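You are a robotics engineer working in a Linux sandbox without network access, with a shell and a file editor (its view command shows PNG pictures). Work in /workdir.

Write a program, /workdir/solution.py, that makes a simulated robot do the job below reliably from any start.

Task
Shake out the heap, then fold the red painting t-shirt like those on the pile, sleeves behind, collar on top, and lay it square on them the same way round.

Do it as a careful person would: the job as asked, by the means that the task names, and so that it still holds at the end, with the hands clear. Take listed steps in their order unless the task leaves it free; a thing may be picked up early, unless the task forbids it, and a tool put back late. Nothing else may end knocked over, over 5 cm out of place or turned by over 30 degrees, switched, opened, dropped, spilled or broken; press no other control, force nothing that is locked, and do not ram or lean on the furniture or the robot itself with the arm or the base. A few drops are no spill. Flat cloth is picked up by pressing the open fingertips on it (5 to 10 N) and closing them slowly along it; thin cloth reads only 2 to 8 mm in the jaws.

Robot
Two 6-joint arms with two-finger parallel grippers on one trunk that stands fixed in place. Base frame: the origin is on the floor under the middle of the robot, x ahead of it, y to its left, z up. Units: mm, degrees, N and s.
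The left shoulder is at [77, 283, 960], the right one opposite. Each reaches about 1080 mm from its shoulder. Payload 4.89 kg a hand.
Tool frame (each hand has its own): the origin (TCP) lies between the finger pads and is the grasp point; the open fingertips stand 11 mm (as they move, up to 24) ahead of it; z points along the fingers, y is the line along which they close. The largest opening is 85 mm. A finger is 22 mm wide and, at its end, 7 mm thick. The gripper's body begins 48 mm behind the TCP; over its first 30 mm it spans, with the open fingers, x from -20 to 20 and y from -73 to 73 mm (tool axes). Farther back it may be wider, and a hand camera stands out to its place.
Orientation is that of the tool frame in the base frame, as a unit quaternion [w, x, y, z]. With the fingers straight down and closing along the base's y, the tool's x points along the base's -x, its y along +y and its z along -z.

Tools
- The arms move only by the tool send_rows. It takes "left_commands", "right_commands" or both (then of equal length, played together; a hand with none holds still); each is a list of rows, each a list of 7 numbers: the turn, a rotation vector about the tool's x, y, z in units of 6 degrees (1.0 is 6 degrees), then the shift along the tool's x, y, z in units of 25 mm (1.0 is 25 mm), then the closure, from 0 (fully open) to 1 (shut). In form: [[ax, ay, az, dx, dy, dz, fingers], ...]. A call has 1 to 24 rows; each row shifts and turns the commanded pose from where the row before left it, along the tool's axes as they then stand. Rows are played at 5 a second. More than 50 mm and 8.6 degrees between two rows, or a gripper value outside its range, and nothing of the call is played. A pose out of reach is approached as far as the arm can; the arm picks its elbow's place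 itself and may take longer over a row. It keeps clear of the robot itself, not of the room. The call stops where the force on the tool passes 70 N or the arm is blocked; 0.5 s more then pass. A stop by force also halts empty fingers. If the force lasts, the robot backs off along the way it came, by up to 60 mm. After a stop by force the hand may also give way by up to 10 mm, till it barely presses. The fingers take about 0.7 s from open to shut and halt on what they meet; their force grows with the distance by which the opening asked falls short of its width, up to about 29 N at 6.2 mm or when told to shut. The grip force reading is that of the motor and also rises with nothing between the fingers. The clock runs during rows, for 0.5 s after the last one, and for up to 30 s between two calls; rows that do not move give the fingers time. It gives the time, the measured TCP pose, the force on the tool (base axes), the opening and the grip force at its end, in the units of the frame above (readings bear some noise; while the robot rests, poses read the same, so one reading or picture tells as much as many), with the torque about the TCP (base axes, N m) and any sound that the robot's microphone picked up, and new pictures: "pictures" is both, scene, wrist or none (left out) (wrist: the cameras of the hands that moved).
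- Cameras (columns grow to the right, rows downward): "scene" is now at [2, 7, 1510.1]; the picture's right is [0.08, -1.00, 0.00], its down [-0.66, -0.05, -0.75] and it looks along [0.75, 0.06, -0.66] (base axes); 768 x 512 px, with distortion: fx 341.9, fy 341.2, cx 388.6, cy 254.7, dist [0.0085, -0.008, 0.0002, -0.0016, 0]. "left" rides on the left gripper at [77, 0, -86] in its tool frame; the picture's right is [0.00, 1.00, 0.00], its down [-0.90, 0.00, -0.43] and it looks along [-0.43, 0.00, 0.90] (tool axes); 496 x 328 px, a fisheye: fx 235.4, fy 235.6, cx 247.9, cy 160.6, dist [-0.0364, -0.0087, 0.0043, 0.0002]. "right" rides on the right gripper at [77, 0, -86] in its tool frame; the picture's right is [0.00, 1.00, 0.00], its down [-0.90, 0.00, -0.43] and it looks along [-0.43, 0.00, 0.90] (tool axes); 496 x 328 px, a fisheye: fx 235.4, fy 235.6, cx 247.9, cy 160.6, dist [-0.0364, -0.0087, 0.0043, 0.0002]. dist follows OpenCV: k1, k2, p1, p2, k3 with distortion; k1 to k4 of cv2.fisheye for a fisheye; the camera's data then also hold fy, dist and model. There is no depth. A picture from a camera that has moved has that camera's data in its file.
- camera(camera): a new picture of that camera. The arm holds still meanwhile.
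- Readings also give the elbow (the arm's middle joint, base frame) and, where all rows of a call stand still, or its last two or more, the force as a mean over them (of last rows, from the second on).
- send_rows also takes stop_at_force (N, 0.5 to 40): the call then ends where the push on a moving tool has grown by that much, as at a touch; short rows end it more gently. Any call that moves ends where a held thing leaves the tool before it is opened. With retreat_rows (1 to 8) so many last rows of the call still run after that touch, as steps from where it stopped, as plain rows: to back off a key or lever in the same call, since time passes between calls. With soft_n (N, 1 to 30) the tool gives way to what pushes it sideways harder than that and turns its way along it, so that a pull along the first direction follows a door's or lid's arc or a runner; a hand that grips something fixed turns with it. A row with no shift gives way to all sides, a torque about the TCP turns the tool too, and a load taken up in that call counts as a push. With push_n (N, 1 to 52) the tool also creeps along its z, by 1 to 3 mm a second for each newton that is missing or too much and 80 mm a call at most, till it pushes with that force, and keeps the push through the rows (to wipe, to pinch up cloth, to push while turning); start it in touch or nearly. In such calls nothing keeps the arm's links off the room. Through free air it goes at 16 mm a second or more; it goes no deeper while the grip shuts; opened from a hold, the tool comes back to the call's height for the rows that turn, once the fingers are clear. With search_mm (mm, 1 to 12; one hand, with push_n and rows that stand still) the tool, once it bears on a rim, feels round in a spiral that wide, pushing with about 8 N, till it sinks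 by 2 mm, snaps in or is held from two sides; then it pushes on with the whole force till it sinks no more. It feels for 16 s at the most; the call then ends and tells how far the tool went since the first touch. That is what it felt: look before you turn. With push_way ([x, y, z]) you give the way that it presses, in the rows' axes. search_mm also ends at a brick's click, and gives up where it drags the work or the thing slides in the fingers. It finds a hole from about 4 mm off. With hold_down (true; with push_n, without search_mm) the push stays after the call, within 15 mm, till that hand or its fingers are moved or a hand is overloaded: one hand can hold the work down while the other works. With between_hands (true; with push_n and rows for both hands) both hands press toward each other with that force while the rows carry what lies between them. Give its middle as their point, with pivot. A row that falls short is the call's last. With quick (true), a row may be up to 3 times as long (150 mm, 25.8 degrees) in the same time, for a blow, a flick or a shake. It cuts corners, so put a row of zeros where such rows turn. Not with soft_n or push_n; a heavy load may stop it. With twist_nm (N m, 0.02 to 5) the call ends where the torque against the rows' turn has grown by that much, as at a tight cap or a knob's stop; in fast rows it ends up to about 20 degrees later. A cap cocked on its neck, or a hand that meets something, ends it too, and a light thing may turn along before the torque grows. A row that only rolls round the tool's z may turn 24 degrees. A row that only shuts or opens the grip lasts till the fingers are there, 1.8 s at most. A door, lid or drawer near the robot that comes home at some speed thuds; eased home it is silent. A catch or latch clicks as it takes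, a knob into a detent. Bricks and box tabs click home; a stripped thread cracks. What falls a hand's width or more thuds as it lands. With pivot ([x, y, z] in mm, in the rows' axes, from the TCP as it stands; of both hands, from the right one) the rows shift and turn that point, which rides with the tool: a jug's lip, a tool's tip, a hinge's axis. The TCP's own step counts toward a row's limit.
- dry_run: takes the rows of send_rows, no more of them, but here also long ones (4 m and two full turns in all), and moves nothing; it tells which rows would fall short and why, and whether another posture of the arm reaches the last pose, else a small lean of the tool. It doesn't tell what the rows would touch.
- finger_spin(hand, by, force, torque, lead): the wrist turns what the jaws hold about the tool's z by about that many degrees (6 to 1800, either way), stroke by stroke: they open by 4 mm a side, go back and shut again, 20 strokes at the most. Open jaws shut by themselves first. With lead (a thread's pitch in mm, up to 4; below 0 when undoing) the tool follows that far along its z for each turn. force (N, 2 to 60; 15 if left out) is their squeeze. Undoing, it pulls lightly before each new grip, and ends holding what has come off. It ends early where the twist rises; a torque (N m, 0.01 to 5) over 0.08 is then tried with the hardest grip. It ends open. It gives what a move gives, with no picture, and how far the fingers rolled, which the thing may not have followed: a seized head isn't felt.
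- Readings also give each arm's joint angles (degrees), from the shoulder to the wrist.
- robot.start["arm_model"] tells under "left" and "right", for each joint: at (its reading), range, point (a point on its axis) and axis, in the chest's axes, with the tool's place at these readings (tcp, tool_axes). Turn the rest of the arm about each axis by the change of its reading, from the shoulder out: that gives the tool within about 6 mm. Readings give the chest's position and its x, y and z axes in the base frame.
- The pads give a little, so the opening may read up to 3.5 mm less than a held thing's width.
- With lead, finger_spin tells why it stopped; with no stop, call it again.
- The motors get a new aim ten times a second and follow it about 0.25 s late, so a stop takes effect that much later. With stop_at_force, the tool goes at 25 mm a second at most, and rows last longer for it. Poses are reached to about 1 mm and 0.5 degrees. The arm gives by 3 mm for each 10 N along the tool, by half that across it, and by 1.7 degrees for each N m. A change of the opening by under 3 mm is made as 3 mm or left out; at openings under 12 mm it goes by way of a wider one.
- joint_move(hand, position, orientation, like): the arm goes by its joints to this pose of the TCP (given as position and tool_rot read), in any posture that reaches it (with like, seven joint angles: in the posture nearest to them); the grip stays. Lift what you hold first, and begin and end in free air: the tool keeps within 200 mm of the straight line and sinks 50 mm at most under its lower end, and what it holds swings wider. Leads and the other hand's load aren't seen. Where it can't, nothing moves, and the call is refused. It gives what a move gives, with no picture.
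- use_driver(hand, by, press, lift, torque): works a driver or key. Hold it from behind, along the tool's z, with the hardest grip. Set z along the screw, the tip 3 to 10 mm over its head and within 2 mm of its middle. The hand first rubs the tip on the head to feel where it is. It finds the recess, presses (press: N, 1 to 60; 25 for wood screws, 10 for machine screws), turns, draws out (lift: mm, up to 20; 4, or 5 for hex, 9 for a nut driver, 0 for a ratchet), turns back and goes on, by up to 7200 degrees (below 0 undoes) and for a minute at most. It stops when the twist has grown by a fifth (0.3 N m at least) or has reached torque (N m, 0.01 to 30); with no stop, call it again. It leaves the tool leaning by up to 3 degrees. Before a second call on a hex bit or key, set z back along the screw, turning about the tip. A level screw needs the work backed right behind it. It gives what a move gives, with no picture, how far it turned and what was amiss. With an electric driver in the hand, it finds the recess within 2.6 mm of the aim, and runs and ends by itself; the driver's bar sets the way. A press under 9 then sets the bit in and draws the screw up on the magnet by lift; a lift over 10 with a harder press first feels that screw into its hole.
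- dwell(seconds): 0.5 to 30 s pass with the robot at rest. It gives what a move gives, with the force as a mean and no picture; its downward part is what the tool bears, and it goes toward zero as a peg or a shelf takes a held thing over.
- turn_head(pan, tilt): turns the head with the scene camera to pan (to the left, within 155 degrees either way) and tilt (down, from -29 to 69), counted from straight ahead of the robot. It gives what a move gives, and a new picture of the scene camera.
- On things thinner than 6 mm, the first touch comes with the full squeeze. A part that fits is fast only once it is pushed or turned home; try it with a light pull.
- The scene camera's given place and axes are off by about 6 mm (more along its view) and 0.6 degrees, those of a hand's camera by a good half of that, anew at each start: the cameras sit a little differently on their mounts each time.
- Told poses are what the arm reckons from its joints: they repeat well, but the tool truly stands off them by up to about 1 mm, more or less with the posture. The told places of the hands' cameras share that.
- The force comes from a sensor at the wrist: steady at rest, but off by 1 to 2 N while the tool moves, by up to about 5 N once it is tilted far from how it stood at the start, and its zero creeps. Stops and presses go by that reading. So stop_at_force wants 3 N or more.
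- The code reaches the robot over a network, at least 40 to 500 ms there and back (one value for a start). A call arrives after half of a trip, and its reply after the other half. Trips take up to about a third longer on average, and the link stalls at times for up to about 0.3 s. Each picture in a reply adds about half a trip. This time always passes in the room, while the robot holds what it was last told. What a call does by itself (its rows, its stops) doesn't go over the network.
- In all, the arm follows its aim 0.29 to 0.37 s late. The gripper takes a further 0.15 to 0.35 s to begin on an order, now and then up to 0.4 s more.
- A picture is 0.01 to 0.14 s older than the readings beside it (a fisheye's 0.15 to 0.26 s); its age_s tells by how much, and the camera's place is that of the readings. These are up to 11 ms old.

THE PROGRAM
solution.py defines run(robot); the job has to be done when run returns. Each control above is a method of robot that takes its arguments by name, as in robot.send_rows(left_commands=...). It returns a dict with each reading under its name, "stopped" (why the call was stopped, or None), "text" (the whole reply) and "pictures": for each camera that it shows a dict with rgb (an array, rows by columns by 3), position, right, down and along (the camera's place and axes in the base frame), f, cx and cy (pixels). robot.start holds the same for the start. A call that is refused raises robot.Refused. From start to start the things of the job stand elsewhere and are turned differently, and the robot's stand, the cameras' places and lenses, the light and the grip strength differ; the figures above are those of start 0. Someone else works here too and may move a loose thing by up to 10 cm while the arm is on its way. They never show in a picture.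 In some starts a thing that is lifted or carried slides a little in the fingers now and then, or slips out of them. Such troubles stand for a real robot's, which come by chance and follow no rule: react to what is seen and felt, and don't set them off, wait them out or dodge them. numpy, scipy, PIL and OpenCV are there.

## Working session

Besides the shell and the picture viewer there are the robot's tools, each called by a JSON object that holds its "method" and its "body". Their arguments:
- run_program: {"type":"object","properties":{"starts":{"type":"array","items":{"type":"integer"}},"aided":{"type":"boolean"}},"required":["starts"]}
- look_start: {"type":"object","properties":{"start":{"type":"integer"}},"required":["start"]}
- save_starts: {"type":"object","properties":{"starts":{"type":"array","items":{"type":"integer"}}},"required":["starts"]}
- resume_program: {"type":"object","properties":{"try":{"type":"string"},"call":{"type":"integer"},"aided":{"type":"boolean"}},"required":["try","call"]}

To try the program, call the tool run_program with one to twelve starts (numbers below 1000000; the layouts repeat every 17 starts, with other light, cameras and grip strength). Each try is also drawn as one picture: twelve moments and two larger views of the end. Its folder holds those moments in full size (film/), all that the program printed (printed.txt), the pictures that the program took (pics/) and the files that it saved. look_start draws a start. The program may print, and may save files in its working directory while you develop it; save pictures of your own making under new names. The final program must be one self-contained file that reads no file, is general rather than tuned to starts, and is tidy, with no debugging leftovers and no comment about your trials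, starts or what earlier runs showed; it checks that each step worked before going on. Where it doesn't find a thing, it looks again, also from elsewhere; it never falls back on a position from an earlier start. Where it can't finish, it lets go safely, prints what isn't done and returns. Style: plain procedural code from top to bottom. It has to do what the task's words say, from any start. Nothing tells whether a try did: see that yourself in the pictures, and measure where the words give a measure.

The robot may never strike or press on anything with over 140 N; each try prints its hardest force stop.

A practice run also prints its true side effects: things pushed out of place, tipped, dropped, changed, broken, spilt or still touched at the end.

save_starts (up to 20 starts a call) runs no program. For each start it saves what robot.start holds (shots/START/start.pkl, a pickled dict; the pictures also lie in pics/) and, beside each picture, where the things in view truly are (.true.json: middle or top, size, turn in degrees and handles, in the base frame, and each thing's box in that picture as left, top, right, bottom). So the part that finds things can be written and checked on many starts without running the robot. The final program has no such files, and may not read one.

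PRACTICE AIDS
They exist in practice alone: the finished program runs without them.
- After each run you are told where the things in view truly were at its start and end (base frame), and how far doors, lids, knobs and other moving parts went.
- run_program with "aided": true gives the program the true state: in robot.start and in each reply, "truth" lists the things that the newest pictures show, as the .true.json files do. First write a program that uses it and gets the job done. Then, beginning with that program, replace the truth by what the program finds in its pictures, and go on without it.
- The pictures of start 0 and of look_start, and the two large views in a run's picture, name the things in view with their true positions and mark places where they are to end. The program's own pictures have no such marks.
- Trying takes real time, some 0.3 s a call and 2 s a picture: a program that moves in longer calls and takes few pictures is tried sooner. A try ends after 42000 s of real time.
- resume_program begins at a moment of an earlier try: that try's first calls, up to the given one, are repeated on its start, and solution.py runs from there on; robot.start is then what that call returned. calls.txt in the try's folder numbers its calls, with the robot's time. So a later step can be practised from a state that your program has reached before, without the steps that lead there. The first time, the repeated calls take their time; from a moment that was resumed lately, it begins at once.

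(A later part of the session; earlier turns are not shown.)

```bash
cd /workdir/dev; sed -n 1,400p c_steps.py
```

```text
# ---------------------------------------------------------------- handling cloth

def lifted(hands, height=110.0):
    return dict(step=50, **{hand: (at(pose(hand)[0], max(pose(hand)[0][2], height)),) for hand in hands})


def raised(hands, height):
    return dict(step=45, **{hand: (pose(hand)[0] + UP * height,) for hand in hands})


def opened(hands, gap=36.0):
    return dict(rows=1, **{hand: (None, None, closure_for(gap)) for hand in hands})


def survey(middle, *before, level=4.0):
    """After these legs, look down on the cloth with both hands' cameras, one from each side."""
    views = {hand: looking(hand, middle + [0.0, 215.0 * SIDE[hand], 0.0], 395.0, tilt=0.0) for hand in HANDS}
    reply = move(*before, dict(step=110, **views), dict(rows=1), pictures='wrist')
    pictures = [reply['pictures'][hand] for hand in HANDS]
    return find_cloth(pictures, level), pictures


def peer(point, height, *before):
    """After these legs, take a picture with the left hand's camera over this point."""
    views = dict(left=looking('left', point, height), right=parked(), step=110)
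    return move(*before, views, dict(rows=1), pictures='wrist')['pictures']['left']


def look_for_shirt():
    """The shirt's outline; it is sought where it was last seen, then over the rest of the table."""
    for spot in (S['shirt'] + [40.0, 0.0, 0.0], at([250.0, 250.0], 0.0), at([250.0, 650.0], 0.0), at([500.0, 400.0], 0.0)):
        picture = peer(np.maximum(spot, [100.0, 150.0, 0.0]), 345.0)
        if largest(is_red(from_above(picture, 10.0))).sum() * CELL ** 2 > 3000.0:
            cloth = find_cloth([picture], 10.0)
            if length(S['shirt'] - spot) > 110.0:
                cloth = find_cloth([peer(np.maximum(S['shirt'], [100.0, 150.0, 0.0]), 345.0)], 10.0)
            return cloth
    raise Trouble('the red shirt is not on the table')


def pinch_pose(hand, point, closing, gap, level, inward):
    """The pose with both fingertips on the cloth, turned and leaning as little as the reach needs.
    Close to the other hand, the fingers lean inward, so that the wrists stay apart."""
    poses = []
    for aside in (0.0, 15.0, -15.0, 30.0, -30.0, 45.0, -45.0, 60.0, -60.0, 90.0):
        yaw = handy_yaw(hand, point, closing + aside)
        toward = yaw if abs(wrap(yaw - (bearing(hand, point) if inward is None else inward))) < 90.0 else yaw + 180.0
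        for angle in range(0 if inward is None else 9, 49, 3):
            rot = lean(toward, angle) * down(yaw)
            place = at(point, level + 11.0 * np.sin(np.radians(angle))) - rot.apply([0, 0, finger_length(gap)])
            if all(arm_balls(hand, place - rot.apply([0, 0, back]), rot) is not None for back in (-15.0, 110.0)):
                poses.append((0.6 * abs(aside) + angle, aside, angle, place, rot))
                break
    if not poses:
        raise Trouble('the cloth is out of reach of the %s hand' % hand)
    dev_log('pose', hand, np.round(point[:2]), 'aside, lean', min(poses, key=lambda each: each[0])[1:3])  #dev
    return min(poses, key=lambda each: each[0])[1:]


def inward_headings(places):
    """For hands that work close together, the heading from each to the other."""
    if len(places) < 2 or length(places['left'] - places['right']) > 230.0:
        return dict.fromkeys(places)
    return dict(left=heading(places['right'] - places['left']), right=heading(places['left'] - places['right']))


def press_and_shut(idle, gap):
    """Bring the open fingertips to bear on the cloth and close them slowly along it. They grow longer
    as they close, so the hands rise a little meanwhile. idle is each hand's force reading in free air."""
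    def push(hand):
        return S['now'][hand + '_force'][2] - idle[hand]

    def row(hand, rise, opening):
        return np.zeros(3), pose(hand)[1].inv().apply(UP * rise), closure_for(opening)

    for _ in range(7):
        rows = {hand: [row(hand, (push(hand) - 7.5) * GIVE, gap)] for hand in idle if abs(push(hand) - 7.5) > 3.7}
        if not rows:
            break
        send(rows)
    longer = finger_length(0.0) - finger_length(gap)
    ramp = ((0.05, 0.67), (0.45, 0.33), (0.25, 0.33), (0.0, 0.0))
    send({hand: [row(hand, longer * rise, gap * opening) for rise, opening in ramp] for hand in idle})
    for hand in idle:
        S['pressed'][hand] = max(push(hand), 0.0) * GIVE


def pinch(cloth, targets, gap=45.0, level=4.0, **others):
    """Pinch up the cloth at hand: (point, closing heading). Tells by how much each hand is turned aside."""
    inward = inward_headings({hand: point for hand, (point, _) in targets.items()})
    aside, cells = {}, points(cloth)
    for attempt, gap in enumerate((gap, gap + 12.0, gap + 22.0)):
        poses = {hand: pinch_pose(hand, *target, gap, level, inward[hand]) for hand, target in targets.items()}
        above = {hand: (place - rot.apply([0, 0, 110.0]), rot, closure_for(gap)) for hand, (_, _, place, rot) in poses.items()}
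        again = [opened(targets, gap), lifted(targets, level + 66.0)] if attempt else []
        reply = move(*again, dict(step=110, **above, **others), dict(rows=1), pictures='wrist')
        near, touch = {}, {}
        for hand, (aside[hand], slant, place, rot) in poses.items():
            shift, misfit = cloth_shift(reply['pictures'][hand], cloth, targets[hand][0], level + 2.0)
            if misfit > 0.36 and slant < 25.0 and not attempt:
                raise Trouble('the cloth is no longer where it was seen')
            place = place + shift if misfit < 0.2 else place
            near[hand], touch[hand] = (place - rot.apply([0, 0, 16.0]),), (place,)
        move(dict(step=48, **near), dict(step=17, **touch))
        if attempt < OPT['by_position']:  #dev
            press_and_shut({hand: reply[hand + '_force'][2] for hand in targets}, gap)
        else:  #dev
            dev_push_pinch(targets, poses)  #dev
        targets = {hand: (point + 7.0 * unit(cells[np.linalg.norm(cells - point, axis=1) < 70.0].mean(axis=0) - point), closing)
                   for hand, (point, closing) in targets.items() if not holds(hand)}
        if not targets:
            return aside
        dev_log('MISSED', list(targets))  #dev
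    raise Trouble('the fingers did not catch the cloth')


def holds(hand):
    return 0.8 < S['now'][hand + '_finger_gap'] < 22.0


def check_hold(hands):
    for hand in hands:
        if not holds(hand):
            raise Trouble('the cloth slipped from the %s hand' % hand)


def fingertips(hand):
    point, rot = pose(hand)
    return at(point + rot.apply([0, 0, finger_length(0.0)]), 0.0)


def let_go():
    """Bring what the hands hold down onto the table, open them and lift them."""
    high = [hand for hand in HANDS if holds(hand) and pose(hand)[0][2] > 140.0]
    if high:
        hands = HANDS if length(pose('left')[0] - pose('right')[0]) < 520.0 else high
        shift = [S['near'] + 170.0, 265.0, 0.0] - np.mean([pose(hand)[0] for hand in hands], axis=0)
        over = {hand: pose(hand)[0] + at(shift, 0.0) for hand in hands}
        move(dict(step=60, **{hand: (point,) for hand, point in over.items()}),
             dict(step=60, **{hand: (at(point, 140.0),) for hand, point in over.items()}))
    move(opened(HANDS, 50.0), lifted(HANDS, 200.0))


def side_by_side(middle, angle, span, yaws, tilt=0.0, **pace):
    """A leg that puts the hands on either side of this point, across this heading."""
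    return dict(**pace, **{hand: (middle + way(angle + 90.0) * SIDE[hand] * span / 2, lean(angle, tilt) * down(yaws[hand]))
                           for hand in HANDS})


def carried_yaws(middle, angle, span):
    """The yaws with which the hands hold the cloth as they do now, when they stand across this heading."""
    turn = wrap(angle + 90.0 - heading(pose('left')[0] - pose('right')[0]))
    yaws = {}
    for hand in HANDS:
        easy = easy_yaw(hand, middle + way(angle + 90.0) * SIDE[hand] * span / 2)
        yaws[hand] = easy + np.clip(wrap(yaw_of(hand) + turn - easy), -145.0, 145.0)
    return yaws


def laying_poses(ends, toward, yaws, level, tilt, stroke):
    """The poses in which to let go of edges that were drawn toward this heading: the fingers
    point back along the cloth, as far as the arms allow."""
    inward, poses = inward_headings(ends), {}
    for hand, end in ends.items():
        upright = down(yaws[hand]) if inward[hand] is None else lean(inward[hand], 10.0) * down(yaws[hand])
        last = at(end + way(toward) * stroke, level + 30.0)
        for angle in np.arange(tilt, -1.0, -5.0):
            rot = lean(toward + 180.0, angle) * upright
            back = last - rot.apply([0, 0, 85.0])
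            if min(distance(each, last - rot.apply([0, 0, 266.0])) for each in HANDS) > 320.0 \
                    and arm_balls(hand, back, rot) is not None and kept_clear(hand, back, rot)[0] > back[0] - 10.0:
                break
        rot = lean(bearing(hand, end), lean_to_reach(hand, last - way(bearing(hand, end)) * 8.0, rot)) * rot
        slant = np.degrees(np.arccos(-rot.apply([0, 0, 1])[2]))
        dev_log('lay', hand, np.round(end[:2]), 'fingers', rot.apply([0, 0, 1]).round(2))  #dev
        poses[hand] = (at(end, level + 0.4 * slant) - rot.apply([0, 0, finger_length(0.0)]), rot)
    return poses


def stroke_and_leave(poses, stroke):
    """Legs that let go of the edges, stroke them flat and withdraw the fingers."""
    return [opened(poses), dict(step=18, **{hand: (place + stroke,) for hand, (place, _) in poses.items()}),
            dict(step=45, **{hand: (place + stroke - rot.apply([0, 0, 85.0]),) for hand, (place, rot) in poses.items()})]


def turn_over(ends, toward, height, aside, level, tilt):
    """Carry the held edges over in an arc to their ends. Gives the legs that leave them there."""
    finals = laying_poses(ends, toward, {hand: yaw_of(hand) - 2.0 * aside[hand] for hand in ends}, level, tilt, STROKE)
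    legs = []
    for t in np.arange(1, 10) / 9:
        s = 0.5 * t + 0.25 * (1 - np.cos(np.pi * t))
        legs.append(dict(step=100))
        for hand, (place, rot) in finals.items():
            start = pose(hand)
            turning = Slerp([0, 1], Rotation.concatenate([start[1], rot]))
            legs[-1][hand] = (start[0] + (place - start[0]) * s + UP * height * max(np.sin(np.pi * t), 0.0) ** 0.8, turning(s))
    move(*legs)
    check_hold(ends)
    return stroke_and_leave(finals, way(toward) * STROKE)


# ---------------------------------------------------------------- sliding the pile

def curve(start, end, toward, step):
    """Poses (point, heading) between two, moving always toward their heading plus this angle."""
    size = length(end[0] - start[0])
    knots = np.array([start[0], start[0] + way(start[1] + toward) * size / 3, end[0] - way(end[1] + toward) * size / 3, end[0]])
    poses = []
    for t in np.linspace(0.0, 1.0, int(size / step) + 2):
        point = np.array([(1 - t) ** 3, 3 * t * (1 - t) ** 2, 3 * t * t * (1 - t), t ** 3]) @ knots
        speed = np.array([(1 - t) ** 2, 2 * t * (1 - t), t * t]) @ np.diff(knots, axis=0)
        poses.append((point, start[1] + wrap(heading(speed) - toward - start[1])))
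    return poses


def outline(middle, angle, along, across):
    return np.array([middle + way(angle) * along * i / 2 + way(angle + 90.0) * across * j / 2
                     for i, j in ((1, 1), (1, 0), (1, -1), (-1, -1), (-1, 0), (-1, 1))])


def pile_pose():
    return S['pile']['middle'], S['pile']['angle']


def shirt_pose(cloth, angle):
    """The middle and heading of the folded shirt, which points about this way."""
    middle, turned = rectangle(points(cloth))[:2]
    return middle, angle + (turned - angle + 45.0) % 90.0 - 45.0


def see_pile(picture):
    """Note where the pile is now. Once the red shirt hides it, it is followed by that shirt."""
    if S['load']:
        offset, turn = S['load']
        middle, angle = shirt_pose(find_cloth([picture], S['pile_top'] + 10.0), S['pile']['angle'] + turn)
        S['pile'].update(middle=middle - spin(angle).apply(offset), angle=angle - turn)
        return
    pile = find_pile(picture, S['pile_top'] - 10.0)
    for aside in ([0.0, 150.0, 0.0], [0.0, -150.0, 0.0], [0.0, 350.0, 0.0]):
        pile = pile or find_pile(peer(S['pile']['middle'] + aside, 400.0), S['pile_top'] - 10.0)
    if pile is None:
        raise Trouble('lost sight of the pile')
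    S['pile'].update(middle=pile['middle'], angle=S['pile']['angle'] + (pile['angle'] - S['pile']['angle'] + 45.0) % 90.0 - 45.0)


def push_pile(poses, toward):
    """Slide the pile through these poses with the open left fingers and look at it. Gives that picture."""
    half = (S['pile']['width'] if toward % 180.0 else S['pile']['length']) / 2 + 14.0
    start = poses[0][0] - way(poses[0][1] + toward) * half
    turn = 0.0 if abs(wrap(poses[0][1] + toward - easy_yaw('left', start))) < 155.0 else 180.0

    def behind(middle, angle, back, z, step):
        rot = lean(angle + toward, 8.0) * down(angle + toward + turn)
        tips = at(middle - way(angle + toward) * (half + back), z + 4.5)
        return dict(left=(tips - rot.apply([0, 0, finger_length(85.0)]), rot, 0.0), step=step)

    move(behind(*poses[0], 35.0, 150.0, 110), behind(*poses[0], 35.0, 25.0, 45), behind(*poses[0], 30.0, 0.0, 15))
    move(behind(*poses[0], 0.0, 0.0, 15), *[behind(*each, 0.0, 0.0, 48) for each in poses[1:]])
    S['pile'].update(middle=poses[-1][0], angle=poses[-1][1])
    picture = peer(poses[-1][0], 420.0, behind(*poses[-1], 25.0, 10.0, 28), behind(*poses[-1], 35.0, 150.0, 60))
    see_pile(picture)
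    return picture


def way_to_packet(start, fold, angle):
    """The poses through which the pile slides sideways to just before the fold; None if there is no room."""
    size = S['pile']['length'] + 30.0, S['pile']['width'] + 20.0
    ways = []
    for gap in range(40, 161, 10):
        goal = fold - way(angle) * (gap + size[0] / 2)
        poses = curve(start, (goal, angle), -90.0, 40.0)
        corners = np.concatenate([outline(*each, *size) for each in poses]) - fold
        beside = corners[abs(corners @ way(angle + 90.0)) < 140.0]
        bend = np.max(abs(np.diff([each[1] for each in poses]))) / 40.0
        hands = [distance(hand, goal - way(angle) * 125.0 + way(angle + 90.0) * 100.0 * SIDE[hand]) for hand in HANDS]
        if np.max(beside @ way(angle)) < -15.0 and bend < 0.27 and (gap == 40 or goal[0] > 65.0 and min(hands) > 310.0):
            ways.append((gap + 300.0 * bend, poses))
    return min(ways, key=lambda each: each[0])[1] if ways else None


def fetch_pile(fold, angle):
    """Slide the pile to just before the folded shirt, where both hands reach it."""
    dev_mark('fetch')  #dev
    see_pile(peer(S['pile']['middle'], 400.0))
    S['home'] = pile_pose()
    for _ in range(4):
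        now = pile_pose()
        dev_log('fetch: along', round((now[0] - fold) @ way(angle)), 'across', round((now[0] - fold) @ way(angle + 90.0)), 'turn', round(now[1] - angle))  #dev
        if abs((now[0] - fold) @ way(angle + 90.0)) < 45.0:
            return
        for shift in (0, -30, 30, -60, 60, -90, 90, -120, 120, -150, -180):
            start = now[0] + way(now[1]) * shift, now[1]
            poses = way_to_packet(start, fold, angle)
            if poses:
                break
        else:
            raise Trouble('there is no room to slide the pile')
        dev_log('fetch: shift', shift, 'goal', poses[-1])  #dev
        toward = -90.0 if shift == 0 else 0.0 if shift > 0 else 180.0
        if shift:
            poses = curve(now, (start[0] + way(now[1] + toward) * 15.0, now[1]), toward, 40.0)
        push_pile(poses, toward)
    raise Trouble('the pile did not slide')


def return_pile():
    """Slide the pile back to where it was. Gives the last picture of it, if it had to be moved."""
    dev_mark('return')  #dev
    home, picture = S['home'], None
    for tolerance in (24.0, 24.0, 24.0, 30.0, 36.0, 42.0):
        now = pile_pose()
        off, turn = home[0] - now[0], wrap(home[1] - now[1])
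        dev_log('return: off', off.round(), 'turn', round(turn))  #dev
        if length(off) < tolerance:
            S['home'] = None
            return picture
        along, across = off @ way(now[1] + turn / 2), off @ way(now[1] + turn / 2 + 90.0)
        toward = 90.0 * np.sign(across) if abs(across) > min(abs(along), 100.0) else 90.0 - 90.0 * np.sign(along)
        far, aside = (abs(across), -along * np.sign(across)) if toward % 180.0 else (abs(along), across * np.sign(along))
        turn = np.clip(turn, -far / 6.0, far / 6.0)
        aside = np.clip(aside, -far * far / 2000.0, far * far / 2000.0)
        ahead = now[1] + turn / 2 + toward
        goal = now[0] + way(ahead) * far + way(ahead + 90.0) * aside, now[1] + turn
        picture = push_pile(curve(now, goal, toward, 40.0), toward)
    raise Trouble('the pile did not slide back')


# ---------------------------------------------------------------- finding the work

def near_line():
    """The nearest line across the table on which both hands can work in comfort."""
    for x in np.arange(35.0, 300.0, 5.0):
        line = [np.array([x, y, 0.0]) for y in range(40, 481, 40)]
        if all(distance(hand, point) > 300.0 for hand in HANDS for point in line) and \
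                S['turn'].inv().apply(line[0])[0] + S['origin'][0] > 295.0:
            break
    return x


def find_work():
    """Find the table and the heap and the pile on it, and feel how high the table and the pile are."""
    set_frame(0.0, [0.0, 0.0, 0.0], 1e4)
    picture = call('camera', camera='scene')['pictures']['scene']
    table = find_table(picture)
    for pan, tilt in ((0, 50), (-30, 45), (30, 45), (-60, 40), (60, 40)):
        if table is None:
            picture = call('turn_head', pan=pan, tilt=tilt)['pictures']['scene']
            table = find_table(picture)
    if table is None:
        raise Trouble('found no table with a red shirt on it')
    set_frame(*table)
    heap = points(find_cloth([picture], 50.0))
    move(dict(step=70, **{hand: (at(pose(hand)[0] - [30.0, 0.0, 0.0], 270.0),) for hand in HANDS}))
    for y in (650.0, 950.0, 350.0):
        pile = find_pile(peer(np.array([220.0, y, 0.0]), 400.0), 36.0)
        if pile:
            break
    else:
        raise Trouble('found no pile of folded shirts')
    spots = [pile['middle'] + aside for aside in ([60.0, -235.0, 0.0], [-50.0, -235.0, 0.0], [235.0, 0.0, 0.0])]
    bare = max(spots, key=lambda spot: min(np.min(np.linalg.norm(heap - spot, axis=1)), 60.0))
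    felt = feel_height(bare, 0.0) - 2.0
    dev_log('table felt', round(felt + S['origin'][2], 1), bare.round())  #dev
    set_frame(table[0], table[1] + UP * felt, table[2])
    S['pile_top'] = feel_height(pile['middle'], 40.0) + 2.0
    dev_log('pile felt', round(S['pile_top'], 1))  #dev
    S['pile'] = find_pile(peer(pile['middle'], 400.0, lifted(['left'], 150.0)), S['pile_top'] - 10.0) or pile
    S['near'] = near_line()


def choose_place():
    """Where the neck of the flat shirt is to lie, and the heading of its hem: on the table,
    beside the pile, and neither too far from the arms nor too near them."""
    necks = np.array([[x, y, 0.0] for x in range(10, 281, 10) for y in range(220, 351, 10)])
    pile, places = S['pile'], []
    for angle in range(-28, 13, 4):
        def spot(along, across):
            return necks + way(angle) * along + way(angle + 90.0) * across

        def reach(along, across):
            return np.array([np.linalg.norm((spot(along, across * SIDE[hand]) - S['base'][hand])[:, :2], axis=1) for hand in HANDS])

        far = np.maximum(reach(440.0, 155.0), reach(488.0, 85.0)).max(axis=0)
        near = reach(-35.0, 100.0).min(axis=0)
        lead = (pile['middle'] - spot(70.0, 0.0)) @ way(0.75 * angle + 0.25 * pile['angle'])
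        excesses = [(far - 880.0, 0.5), (far - 1020.0, 3), (far - 1050.0, 20), (430.0 - near, 0.5), (325.0 - near, 20),
                    (265.0 - reach(-80.0, 155.0).min(axis=0), 20), (lead - 10.0, 1), (-50.0 - lead, 0.5),
                    (35.0 - spot(48.0, -155.0)[:, 0], 10), (35.0 - spot(48.0, 155.0)[:, 0], 10), (80.0 - spot(70.0, 0.0)[:, 0], 10),
                    (spot(500.0, 85.0)[:, 0] + 100.0 - S['wall'], 3), (25.0 - spot(456.0, -175.0)[:, 1], 10),
                    (20.0 - spot(100.0, -235.0)[:, 1], 5)]
        excesses += [(45.0 - off_pile(spot(*tip)), 5) for tip in ((40.0, 220.0), (134.0, 260.0), (217.0, 207.0), (456.0, 175.0))]
        cost = sum(np.maximum(excess, 0.0) * weight for excess, weight in excesses)
        cost += 2.0 * abs(angle) + 1.5 * abs(angle - pile['angle'])
        places.append((cost.min(), necks[np.argmin(cost)], float(angle)))
    dev_log('place', min(places, key=lambda place: place[0]))  #dev
    return min(places, key=lambda place: place[0])[1:]


# ---------------------------------------------------------------- shaking out and spreading
```

```bash
cd /workdir/dev; sed -n 400,760p c_steps.py; cat z_dev.py v.py
```

```text
def some_tip(cloth):
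    """A tip by which the left hand can lift the shirt however it lies: at the collar, if that is known."""
    cells = points(morph(on_table(cloth), cv2.MORPH_ERODE, 14.0))
    reach = np.linalg.norm((cells - S['base']['left'])[:, :2], axis=1)
    cells = cells[(reach > 320.0) & (reach < 980.0) & (abs(off_pile(cells) - 5.0) > 38.0)]
    if not len(cells):
        raise Trouble('no part of the shirt can be taken')
    outward = cells - S['shirt']
    point = cells[np.argmax(np.linalg.norm(outward, axis=1) if S['collar'] is None else outward @ way(S['collar']))]
    return point + unit(point - S['shirt']) * 12.0, heading(point - S['shirt'])


def take_tip(cloth, tip, angle):
    point = tip - way(angle) * 22.0
    level = S['pile_top'] + 6.0 if off_pile(point) < 0.0 else 5.0
    pinch(cloth, dict(left=(point, angle + 90.0)), gap=60.0, level=level, right=parked())
    S.update(untouched=False, collar=None, load=None)


def take_tips(cloth, tips):
    tips = [dev_check(hand, *tip, None) for hand, tip in zip(HANDS, tips)]  #dev
    pinch(cloth, {hand: (tip - way(angle) * 24.0, angle + 90.0) for hand, (tip, angle) in zip(HANDS, tips)}, gap=50.0, level=5.0)


def shake_out(cloth, tip):
    """Lift the shirt by this tip, shake it and lay it down as a rope. Gives its outline and its two ends."""
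    dev_mark('heap')  #dev
    take_tip(cloth, *tip)
    spot = np.array([S['near'] + 130.0, 260.0, 0.0])
    ends = [np.array([x, y, 0.0]) for x in range(45, 300, 10) for y in range(40, 91, 10)]
    end = min(ends, key=lambda end: end[0] + 2.0 * end[1] + 999.0 * (min(distance(hand, end) for hand in HANDS) < 320.0))
    start = np.array([425.0, end[1] + np.sqrt(600.0 ** 2 - (425.0 - end[0]) ** 2), 0.0])
    ahead = unit(end - start)
    rot = down(bearing('left', spot) + np.clip(wrap(yaw_of('left') - bearing('left', spot)), -60.0, 60.0))
    held = pose('left')[0]
    clear = at(held, 500.0) if off_pile(held) < 0.0 else at(held * 0.6 + spot * 0.4, 250.0)
    shakes = [dict(left=(at(spot, z),), step=149) for z in (465.0, 605.0, 465.0, 605.0, 465.0, 585.0)]
    move(dict(left=(clear,), step=70), dict(left=(at(spot, 585.0), rot), step=90))
    move(*shakes, dict(left=(at(start, 585.0), lean(0.0, 25.0) * rot), step=65))
    check_hold(['left'])
    dev_mark('rope')  #dev
    move(*[dict(left=(at(start + ahead * far, z), lean(0.0, tilt) * rot), step=step)
           for far, z, tilt, step in ((20.0, 535.0, 25.0, 55), (280.0, 330.0, 10.0, 70), (480.0, 130.0, 0.0, 75), (600.0, 38.0, 0.0, 55))])
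    check_hold(['left'])
    away = dict(left=(at(start * 0.6 + end * 0.4, 260.0),), step=120)
    cloth = survey((start + end) / 2, opened(['left']), lifted(['left']), away)[0]
    return cloth, [corner(on_table(cloth), heading(ahead * sign)) for sign in (-1.0, 1.0)]


def swing_and_lay(middle):
    """Lift the cloth by both hands, swing it out and lay it down beyond the hands. Then look at it."""
    span = min(length(pose('left')[0] - pose('right')[0]) - 10.0, 385.0)
    yaws = carried_yaws(middle, 0.0, span)

    def both(ahead, z, tilt, **pace):
        return side_by_side(middle + [ahead, 0.0, z], 0.0, span, yaws, tilt, **pace)

    top, fast, out = 423.0, dict(step=149, turn=25), 285.0
    while out > 200.0 and any(distance(hand, both(out, top, 0.0)[hand][0]) > 980.0 for hand in HANDS):
        out -= 5.0
    move(raised(HANDS, 40.0), both(out, top, 30.0, step=70))
    check_hold(HANDS)
    move(both(out - 285.0, top, 0.0, rows=2, **fast), dict(rows=1), both(out, top + 10.0, 30.0, rows=2, **fast), dict(rows=2),
         both(out - 50.0, 297.0, 25.0, **fast), both(out * 0.55, 175.0, 16.0, **fast), both(out * 0.25, 80.0, 8.0, **fast),
         both(0.0, 34.0, 0.0, step=35))
    check_hold(HANDS)
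    return survey(middle + [200.0, 0.0, 0.0], opened(HANDS), lifted(HANDS))


def spread_out(cloth, tips):
    """Swing the shirt out by two tips, and take new hold till its hem lies open at the far side."""
    middle = np.array([S['near'], 265.0, 0.0])
    middle[0] -= np.clip(distance('right', middle + [300.0, -210.0, 0.0]) - 950.0, 0.0, 20.0)
    for attempt in range(4):
        take_tips(cloth, tips)
        dev_mark('diag' if attempt == 0 and D['tag'] == 'rope' else 'sleeves')  #dev
        cloth, pictures = swing_and_lay(middle)
        hem = hem_corners(cloth, 0.0)
        if hem:
            return cloth, pictures, hem
        side = 1.0 if corner(cloth, 0.0)[0][1] > middle[1] else -1.0
        tips = [corner(on_table(cloth), side * angle) for angle in (25.0, -105.0)][::int(side)]
    raise Trouble('the hem did not come to lie open')


def lay_flat(cloth, hem):
    """Lift the shirt by both corners of its hem, shake it and lay it down smooth, collar first.
    Before that it is dipped onto its back, which lets the sleeves fall open."""
    neck, angle = choose_place()
    across = unit(hem[0] - hem[1])
    outward = heading(across) - 90.0
    pinch(cloth, {hand: (point - across * SIDE[hand] * 20.0 - way(outward) * 13.0, outward) for hand, point in zip(HANDS, hem)})
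    dev_mark('flat')  #dev
    span = length(pose('left')[0] - pose('right')[0])
    yaws = carried_yaws(neck + way(angle) * 200.0, angle, span)

    def both(along, z, tilt, step):
        return side_by_side(at(neck + way(angle) * along, z), angle, span, yaws, tilt, step=step)

    if OPT['dip']:  #dev
        far = 220.0
        while far > 140.0 and any(distance(hand, both(far, 0.0, 0.0, 0)[hand][0]) > 925.0 for hand in HANDS):
            far -= 10.0
        shakes = [both(far, z, 30.0, 149) for z in (420.0, 520.0, 420.0, 510.0)]
        move(raised(HANDS, 40.0), both(far, 510.0, 30.0, 70), *shakes, pictures='scene')
        check_hold(HANDS)
        move(both(far - 20.0, 455.0, 28.0, 60), both(far * 0.45, 370.0, 15.0, 70), both(-60.0, OPT['dip'], 0.0, 70), pictures='scene')
        move(both(-80.0, 530.0, 0.0, OPT['rise']), dict(rows=1), pictures='scene')
    else:  #dev
        shakes = [both(-80.0, z, 0.0, 149) for z in (430.0, 550.0, 430.0, 530.0)]  #dev
        move(raised(HANDS, 40.0), both(170.0, 330.0, 20.0, 70), both(-80.0, 530.0, 0.0, 70), *shakes, dict(rows=2), pictures='scene')  #dev
    check_hold(HANDS)
    move(both(-55.0, 465.0, 0.0, 70), both(70.0, 398.0, 15.0, 72), both(208.0, 314.0, 25.0, 82), both(355.0, 177.0, 12.0, 70),
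         both(422.0, 75.0, 0.0, 62), both(440.0, 34.0, 0.0, 25))
    check_hold(HANDS)
    cloth, pictures = survey(neck + way(angle) * 230.0, opened(HANDS), lifted(HANDS))
    return cloth, pictures, measure(cloth, angle, 0.52)


def lies_flat(shape):
    """Whether this is the outline of a smooth t-shirt with its collar at the near end."""
    _, _, size, slices = shape
    dev_shape('flat', *shape)  #dev
    body, shoulders = abs(slices[slices[:, 0] > 255.0, 1:]), abs(slices[5:9, 1:])
    return 448.0 < size < 505.0 and np.all(abs(body - 177.0) < 24.0) and np.all(shoulders > 150.0) and slices[0, 1] - slices[0, 2] < 260.0


def open_out():
    """Shake the shirt out and spread it face down with its hem at the far side. Gives its outline and shape."""
    dev_mark('heap')  #dev
    cloth = look_for_shirt()
    tip = loose_end(cloth)
    if not S['untouched'] or distance('left', tip[0]) > 1040.0:
        cloth, (tip, _) = shake_out(cloth, some_tip(cloth))
    for _ in range(2):
        cloth, tips = shake_out(cloth, tip)
        for _ in range(3):
            cloth, pictures, hem = spread_out(cloth, tips)
            dev_log('spots', paint_spots(pictures, cloth))  #dev
            if paint_spots(pictures, cloth) >= 3:
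                break
            cloth, pictures, shape = lay_flat(cloth, hem)
            dev_log('spots', paint_spots(pictures, cloth), 'area', cloth.sum() * CELL ** 2)  #dev
            if paint_spots(pictures, cloth) >= 3:
                break
            if lies_flat(shape):
                return cloth, shape
            dev_log('NOT FLAT')  #dev
            tips = [corner(on_table(cloth), shape[1] + 110.0 * SIDE[hand]) for hand in HANDS]
        else:
            raise Trouble('the shirt did not come to lie smooth')
        # The front lies up. Shaken out by its other sleeve, the shirt lands the other way up.
        tip = corner(on_table(cloth), 115.0)
    raise Trouble('the shirt did not come to lie face down')


# ---------------------------------------------------------------- folding and stacking

def insist(good, fault):
    """A fault is a reason to begin again; in the last attempt it is only reported."""
    dev_log('insist', bool(good), fault)  #dev
    if not good and not S['last']:
        raise Trouble(fault)
    if not good:
        print('Not as it should be: %s.' % fault)


def fold_side(cloth, shape, side, part):
    """Fold the sleeve or the hem of one side of the shirt onto its back."""
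    neck, angle, size, slices = shape
    ahead, outward = way(angle), way(angle + 90.0 * side)
    fold = S['pile']['width'] / 2 + OPT['fold']
    if part == 'sleeve':
        tip = corner(cloth & ~beyond(neck + ahead * size * 0.55, angle), angle + 100.0 * side)[0]
        start = tip - outward * 24.0 + ahead * np.clip(140.0 - (tip - neck) @ ahead, -15.0, 15.0)
        end = start + outward * (2 * fold + 38.0 - (tip + start - 2 * neck) @ outward) - ahead * 12.0
        end += ahead * max(65.0 - (end - neck) @ ahead, 0.0)
    else:
        tip = corner(cloth & beyond(neck + ahead * size * 0.7, angle), angle + 55.0 * side)[0]
        start = tip - outward * 13.0 - ahead * 22.0
        end = neck + ahead * (size - 22.0) + outward * (2 * fold + 10.0 - np.median(slices[-12:, 1] - slices[-12:, 2]) / 2)
    inside = max(18.0 - start[1], 0.0) / abs(outward[1])
    start, end = start - outward * inside, end + outward * inside

    def strain(hand):
        reaches = np.array([distance(hand, start), distance(hand, end - outward * 170.0)])
        return np.sum(np.maximum(reaches - 870.0, 0.0) + 10.0 * np.maximum(310.0 - reaches, 0.0) + 0.1 * abs(reaches - 600.0))

    dev_mark(part + 'RL'[side > 0])  #dev
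    hand = min(HANDS, key=strain)
    aloft = np.array([pose('left')[0][0] - 40.0, max(start[1] + 280.0, end[1] + 380.0), 300.0])
    other = dict(right=parked()) if hand == 'left' else dict(left=(aloft,))
    aside = pinch(cloth, {hand: (start, angle + 90.0)}, **other)
    legs = turn_over({hand: end}, angle - 90.0 * side, 22.0 + 0.2 * length(end - start), aside, 17.0, 35.0)
    return survey(neck + ahead * size / 2, *legs, level=8.0)[0]


def fold_sides(cloth, shape):
    """Fold both sides with their sleeves onto the back, so that a strip as wide as the pile is left."""
    S['collar'] = shape[1] + 180.0
    for side in (-1, 1):
        for part in ('sleeve', 'hem'):
            cloth = fold_side(cloth, shape, side, part)
    shape = measure(cloth, shape[1])
    dev_shape('strip', *shape)  #dev
    _, _, size, slices = shape
    width = np.median(slices[:24, 1] - slices[:24, 2])
    insist(size > 435.0 and -10.0 < width - S['pile']['width'] < 36.0 and np.max(abs(slices[:, 1:])) < width / 2 + 18.0,
           'the sides are not folded in evenly')
    return cloth, shape


def near_corners(cloth, shape, inset):
    """For each hand, a point just inside the corner of the cloth's near end."""
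    origin, angle, _, slices = shape
    ahead, left = way(angle), way(angle + 90.0)
    cells, corners = points(cloth) - origin, {}
    for hand, edge in zip(HANDS, np.median(slices[1:6, 1:], axis=0)):
        across = SIDE[hand] * np.clip(abs(edge) - 22.0, 76.0, 98.0)
        corners[hand] = origin + left * across + ahead * (np.percentile(cells[abs(cells @ left - across) < 12.0] @ ahead, 1.0) + inset)
    return corners


def check_packet(cloth, angle):
    """Check that the folded shirt has the pile's size and that nothing sticks out. Gives its shape."""
    shape = measure(cloth, angle)
    dev_shape('packet', *shape)  #dev
    _, _, size, slices = shape
    sides = abs(np.median(slices[:, 1:], axis=0))
    insist(abs(size - S['pile']['length'] - 22.0) < 24.0 and abs(sides.sum() - S['pile']['width'] - 10.0) < 23.0,
           'the folded shirt is not the size of those on the pile')
    dev_log('out', (abs(slices[:, 1:]).max(axis=0) - sides).round(), 'fill', round(cloth.sum() * CELL ** 2 / size / sides.sum(), 2))  #dev
    insist(np.all(abs(slices[:, 1:]) < sides + 14.0) and cloth.sum() * CELL ** 2 > 0.86 * size * sides.sum(),
           'the folded shirt is not square, or something sticks out of it')
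    return shape


def fold_in_half(cloth, shape):
    """Carry the shoulders over the hem, so that the shirt gets the pile's length with its collar on top."""
    dev_mark('half')  #dev
    origin, angle = shape[:2]
    ahead, left = way(angle), way(angle + 90.0)
    grips = near_corners(cloth, shape, 18.0)
    aside = pinch(cloth, {hand: (point, angle) for hand, point in grips.items()}, gap=52.0, level=8.0)
    S['collar'] = angle
    far = 2 * (S['pile']['length'] + OPT['longer']) - 15.0
    ends = {hand: fingertips(hand) + ahead * (far - 2 * (point - origin) @ ahead) + left * SIDE[hand] * 4.0 for hand, point in grips.items()}
    back = 0.0
    while any(distance(hand, end + ahead * (STROKE - back)) > 1055.0 for hand, end in ends.items()):
        back += 10.0
    if back:
        dev_log('back', back)  #dev
        move(raised(HANDS, 12.0), dict(step=30, **{hand: (pose(hand)[0] + UP * 15.0 - ahead * (back + 10.0),) for hand in HANDS}))
    legs = turn_over({hand: end - ahead * back for hand, end in ends.items()}, angle, OPT['arch'], aside, 28.0, 20.0)
    cloth = find_cloth([peer(origin + ahead * (far * 0.75 - back), 380.0, *legs)], 16.0)
    return cloth, check_packet(cloth, angle)


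def lift_onto_pile(cloth, shape):
    """Lift the folded shirt by both corners of its fold and lay it, collar first, on the pile before it."""
    dev_mark('draw')  #dev
    fold, angle, size, _ = shape
    pinch(cloth, {hand: (point, angle) for hand, point in near_corners(cloth, shape, 20.0).items()}, gap=55.0, level=12.0)
    middle, last = pile_pose()
    packet = fold + way(angle) * (size / 2 - OPT['draw_short'])
    ends = {hand: middle + spin(last - angle).apply(fingertips(hand) - packet + way(angle + 90.0) * SIDE[hand] * 6.0) for hand in HANDS}
    yaws = {hand: yaw_of(hand) + last - angle for hand in HANDS}
    finals = laying_poses(ends, last + 180.0, yaws, S['pile_top'] + 14.0, 0.0, OPT['draw_stroke'])
    start, end = at(pose('left')[0] + pose('right')[0], 0.0) / 2, at(finals['left'][0] + finals['right'][0], 0.0) / 2
    path, far = curve((start, angle), (end, last), 180.0, 5.0), length(end - start)
    legs = []
    for togo, height in [(far - 8.0, 0.0)] + OPT['draw_path']:
        t = max(1.0 - togo / far, 0.03)
        point, course = path[int(t * (len(path) - 1))]
        legs.append(dict(step=70 if legs else 45))
        for hand, (place, rot) in finals.items():
            turning = Slerp([0, 1], Rotation.concatenate([pose(hand)[1], rot]))
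            aside = spin(course - angle).apply(pose(hand)[0] - start) * (1 - t) + spin(course - last).apply(place - end) * t
            legs[-1][hand] = (at(point + aside, place[2] + height), turning(t))
    move(*legs[:4], pictures='scene')
    check_hold(HANDS)
    move(*legs[4:], dict(step=20, **finals))
    check_hold(HANDS)
    dev_mark('laid')  #dev
    return peer(middle, 430.0, *stroke_and_leave(finals, way(last + 180.0) * OPT['draw_stroke']))


def check_stack(picture):
    """Check that the folded shirt lies square on the pile, and note how it lies."""
    cloth = find_cloth([picture], S['pile_top'] + 10.0)
    dev_final(cloth, pile_pose(), picture)  #dev
    middle, angle = shirt_pose(cloth, S['pile']['angle'])
    offset, turn = spin(-angle).apply(middle - S['pile']['middle']), angle - S['pile']['angle']
    check_packet(cloth, angle)
    insist(np.max(abs(offset)) + abs(turn) < 20.0 and pile_showing(picture, cloth) < 1200.0, 'the shirt does not lie square on the pile')
    S['load'] = offset, turn


def clear_up():
    """Let go. If the pile is not in its place, take the shirt off it and slide it back."""
    dev_mark('clear')  #dev
    let_go()
    if S['home'] is None:
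        return
    cloth = look_for_shirt()
    if np.min(off_pile(points(cloth))) < 15.0:
        take_tip(cloth, *some_tip(cloth))
        spot = at([min(S['pile']['middle'][0] + 330.0, S['wall'] - 200.0), 270.0], 0.0)
        rot = lean(0.0, 25.0) * down(yaw_of('left'))
        move(dict(left=(at(pose('left')[0], 480.0), rot), step=70), dict(left=(at(spot - [50.0, 0.0, 0.0], 480.0),), step=70))
        move(dict(left=(at(spot, 90.0),), step=70), opened(['left'], 60.0), dict(left=(at(spot, 220.0),)))
        S['shirt'] = spot
    see_pile(peer(S['pile']['middle'], 400.0))
    return_pile()


def do_job():
    cloth, shape = open_out()
    cloth, shape = fold_sides(cloth, shape)
    cloth, shape = fold_in_half(cloth, shape)
    dev_force('packet')  #dev
    fetch_pile(*shape[:2])
    check_stack(lift_onto_pile(cloth, shape))
    dev_force('laid')  #dev
    picture = return_pile()
    S['collar'] = S['pile']['angle']
    if picture:
        check_stack(picture)
    dev_force('home')  #dev


def run(robot):
    S.update(robot=robot, now=dict(robot.start), pressed=dict.fromkeys(HANDS, 0.0), untouched=True, collar=None, home=None, load=None,
             closure={hand: max(closure_for(robot.start[hand + '_finger_gap']), 0.0) for hand in HANDS})
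    try:
        find_work()
    except (Trouble, robot.Refused) as trouble:
        print('Nothing is done: %s.' % trouble)
        return
    for attempt in range(ATTEMPTS):
        S['last'] = attempt == ATTEMPTS - 1
        dev_attempt(attempt)  #dev
        try:
            if attempt:
                clear_up()
            do_job()
            print('The red t-shirt lies folded on the pile.')
            return
        except (Trouble, robot.Refused) as trouble:
            print('Attempt %d stopped: %s.' % (attempt + 1, trouble))
            dev_log('TROUBLE', D['tag'], trouble)  #dev
    print('Not done: the red t-shirt does not lie neatly folded on the pile.')
    try:
        clear_up()
    except (Trouble, robot.Refused) as trouble:
        print('Could not clear up: %s.' % trouble)

# ---- development hooks
import os,time,pickle,traceback
D={'n':0,'tag':'start'}
FULL=[(235,100),(225,215),(190,215),(130,165),(60,92),(12,25)]
NEAR=[(240,90),(230,180),(195,182),(130,148),(60,86),(12,24)]
OPT=dict(fold=13.0,longer=30.0,arch=140.0,draw_short=5.0,draw_stroke=30.0,draw_path=FULL,dip=240.,rise=70,by_position=2,force=None,deadline=8000,lenient=False)
class Stop(Exception): pass
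def dev_log(*a):
    print(*a,file=D['log'],flush=True)
def dev_truth(name='red painting'):
    t=S['now'].get('truth') or []
    return [o for o in t if o['name'].startswith(name)]
def dev_reply(control,arguments,r):
    D['n']+=1; now=S['now']
    extra=[l for l in r['text'].split('\n') if l and not l.startswith(('left_','right_','chest','head pan','time_s','left joints','right joints'))]
    rows=len(arguments.get('left_commands') or arguments.get('right_commands') or [])
    dev_log(f"#{D['n']} {D['tag']} {control[:4]}{rows}{'P' if 'push_n' in arguments else ''} real {time.time()-D['t0']:.0f} sim {now['time_s']}",*[f"{h[0]}:{np.round(pose(h)[0]).astype(int).tolist()} g{now[h+'_finger_gap']} f{now[h+'_grasp_force']} F{np.round(now[h+'_force']).astype(int).tolist()}" for h in HANDS],'STOP '+str(r['stopped']) if r['stopped'] else '',' | '.join(extra)[:200])
    if r.get('pictures'):
        for o in dev_truth():
            dev_log('   T',[np.round(in_frame(k)).astype(int).tolist() for k in o['own_corners']],'neck',np.round(in_frame(o['neck'])).astype(int).tolist(),'open',o['lies_open'],'top',o['top_z']-738)
        if D['tag'] in('fetch','draw','laid','return','fin','clear'):
            for o in dev_truth('folded'): dev_log('   P',in_frame(o['centre']).round(),round(o['yaw']+90+np.degrees(S['turn'].as_rotvec()[2])))
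        if not D.get('fake'): pickle.dump(dict(r,frame=(-np.degrees(S['turn'].as_rotvec()[2]),S['origin'],S['wall'])),open(f"k{D['n']:03d}_{D['tag']}.pkl",'wb'))
def dev_mark(tag):
    if D.get('attempt') and (time.time()-D['t0']>OPT['deadline'] or D.get('forced') and tag=='sleeveR'): raise Stop()
    D['tag']=tag
def dev_guard(hand,p,q,need):
    if length(p-q)>1 or need>45: dev_log('   guard',hand,p.round(),(q-p).round(),'lean',need)
def dev_cloth(pictures,level,cloth): D['cloth']=cloth
def dev_check(name,tip,angle,idx):
    o=dev_truth()
    if o and not D.get('fake'):
        K=[in_frame(k) for k in o[0]['own_corners']]; d=[length((k-tip)[:2]) for k in K]
        dev_log('check',name,tip.round(),round(angle),'dist',np.round(d))
    return tip,angle
def dev_shape(name,origin,angle,size,slices):
    dev_log('shape',name,origin.round()[:2],round(angle,1),'len',round(size),'\n     L',slices[::2,1].round().astype(int).tolist(),'\n     R',slices[::2,2].round().astype(int).tolist())
def dev_push_pinch(targets,poses):
    for hand in targets:
        call('send_rows',push_n=8.0,pictures='none',push_way=poses[hand][3].inv().apply(-UP).tolist(),**{hand+'_commands':[[0,0,0,0,0,0,1.0]]})
        S['pressed'][hand],S['closure'][hand]=4.0,1.0
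def dev_force(where):
    if OPT['force']==where:
        OPT['force']=None; D['forced']=True; raise Trouble('forced at '+where)
def dev_attempt(n):
    D['attempt']=n
    if OPT['lenient']: S['last']=True
def dev_final(cloth,pile,picture):
    D['tag']='fin'
    m,a,l,w=rectangle(points(cloth)); d=m-pile[0]
    s='final off %.0f %.0f turn %.0f size %.0f x %.0f fill %.2f green %d'%(d@way(pile[1]),d@way(pile[1]+90),wrap(a-pile[1]),l,w,cloth.sum()*CELL**2/l/w,pile_showing(picture,cloth))
    dev_log(s); print(s)
    call('camera',camera='scene')
real_run=run
def run(robot):
    D['log']=open('log.txt','w'); D['t0']=time.time(); D['start']=int(os.getcwd().split('start')[-1])
    OPT.update(VARIANTS.get(D['start'],{})); dev_log(OPT)
    try: real_run(robot)
    except Stop: print('dev deadline in',D['tag'])
    except Exception:
        dev_log(traceback.format_exc()); print(D['tag'],traceback.format_exc().strip().split('\n')[-1][:200])
VARIANTS={
85:dict(),
86:dict(draw_path=NEAR,draw_stroke=42.,arch=110.),
87:dict(draw_stroke=42.,arch=110.,force='laid'),
89:dict(dip=0,draw_stroke=42.,arch=90.),
90:dict(dip=200.,draw_path=NEAR,force='home'),
91:dict(rise=110,arch=110.),
93:dict(dip=0,draw_path=NEAR,draw_stroke=42.,force='packet'),
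94:dict(dip=280.,draw_stroke=42.),
96:dict(draw_path=NEAR,arch=110.),
97:dict(dip=0,arch=110.),
98:dict(draw_stroke=42.,arch=110.),
101:dict(dip=200.,rise=45,draw_stroke=42.,arch=90.)}
for _v in VARIANTS.values(): _v['lenient']=True
```

```bash
cd /workdir/dev; cat x1.py; cat mk.sh; ls /workdir/runs | tail -30; ls /workdir/dev
```

```text
def raw(hand,rows,**o):
    t=S['now']['time_s']; r0=time.time()
    call('send_rows',pictures='none',**{hand+'_commands':rows},**o)
    S['closure'][hand]=rows[-1][6]; S['pressed'][hand]=3.0
    return round(S['now']['time_s']-t,1),round(time.time()-r0),S['now'][hand+'_finger_gap'],S['now'][hand+'_grasp_force'],round(S['now'][hand+'_force'][2])
def press_and_shut(idle,gap):
    v=D['v']; h='left'; e=0.02
    if v=='A': out=[raw(h,[[0,0,0,e*(-1)**i,0,0,c] for i,c in enumerate((closure_for(gap*.6),closure_for(gap*.3),1,1,1,1))],push_n=7.5)]
    if v=='B': out=[raw(h,[[0,0,0,0,0,0,closure_for(14)]],push_n=7.5),raw(h,[[0,0,0,0,0,-e,1]]*3)]
    if v=='C': out=[raw(h,[[0,0,0,0,0,0,closure_for(14)]],push_n=7.5),raw(h,[[0,0,0,0,0,-z,1] for z in (.05,.05,.05,.3,.5)])]
    if v=='D': out=[raw(h,[[0,0,0,0,0,0,closure_for(1.5)]],push_n=7.5)]
    print('X',v,out); dev_log('X',v,out)
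def real_run(robot):
    S.update(robot=robot, now=dict(robot.start), pressed=dict.fromkeys(HANDS, 0.0), untouched=True, collar=None, home=None, load=None,
             closure={hand: max(closure_for(robot.start[hand + '_finger_gap']), 0.0) for hand in HANDS})
    find_work(); dev_mark('heap')
    cloth=look_for_shirt(); tip,angle=loose_end(cloth)
    for k in range(4):
        if time.time()-D['t0']>1700: break
        D['v']='ABCD'[(k+D['start'])%4]
        point=tip-way(angle)*(22+4*k); gap=55.
        _,_,place,rot=pinch_pose('left',point,angle+90,gap,5.,None)
        if k==0: move(dict(step=110,left=(place-rot.apply([0,0,110.]),rot,closure_for(gap))))
        move(dict(step=48,left=(place-rot.apply([0,0,16.]),rot)),dict(step=17,left=(place,)))
        press_and_shut(None,gap)
        if k<3: move(dict(left=(pose('left')[0]+UP*12,None,closure_for(gap+6))),dict(left=(pose('left')[0]+UP*30,)))
#!/bin/bash
cd /workdir/dev; cat "$@" > /workdir/solution.py; python3 -m py_compile /workdir/solution.py; date
012_start76
012_start77
012_start78
012_start79
012_start82
012_start84
013_start101
013_start85
013_start86
013_start87
013_start89
013_start90
013_start91
013_start93
013_start94
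013_start96
013_start97
013_start98
014_start85
014_start86
014_start87
014_start88
014_start89
014_start90
014_start91
014_start92
014_start93
014_start94
014_start95
014_start96
a_base.py
a_base_008.py
a_base_011.py
a_base_012.py
a_base_013.py
b_see.py
b_see_008.py
b_see_011.py
b_see_012.py
b_see_013.py
c_steps.py
c_steps_008.py
c_steps_011.py
c_steps_012.py
c_steps_013.py
cam.py
chain.py
chain2.py
e1.py
e2.py
e2b.py
e3.py
e4.py
e5.py
fake.py
kin.py
kv.py
lib0.py
lib1.py
mk.sh
mont.py
ov.py
slow.py
t_e3.py
t_h.py
t_kin.py
t_p.py
t_p2.py
t_rect.py
t_see.py
t_shelf.py
t_tab.py
tips.py
v.py
v_011.py
v_012.py
v_013.py
vis.py
x1.py
z_dev.py
z_dev_011.py
z_dev_012.py
z_dev_013.py
```

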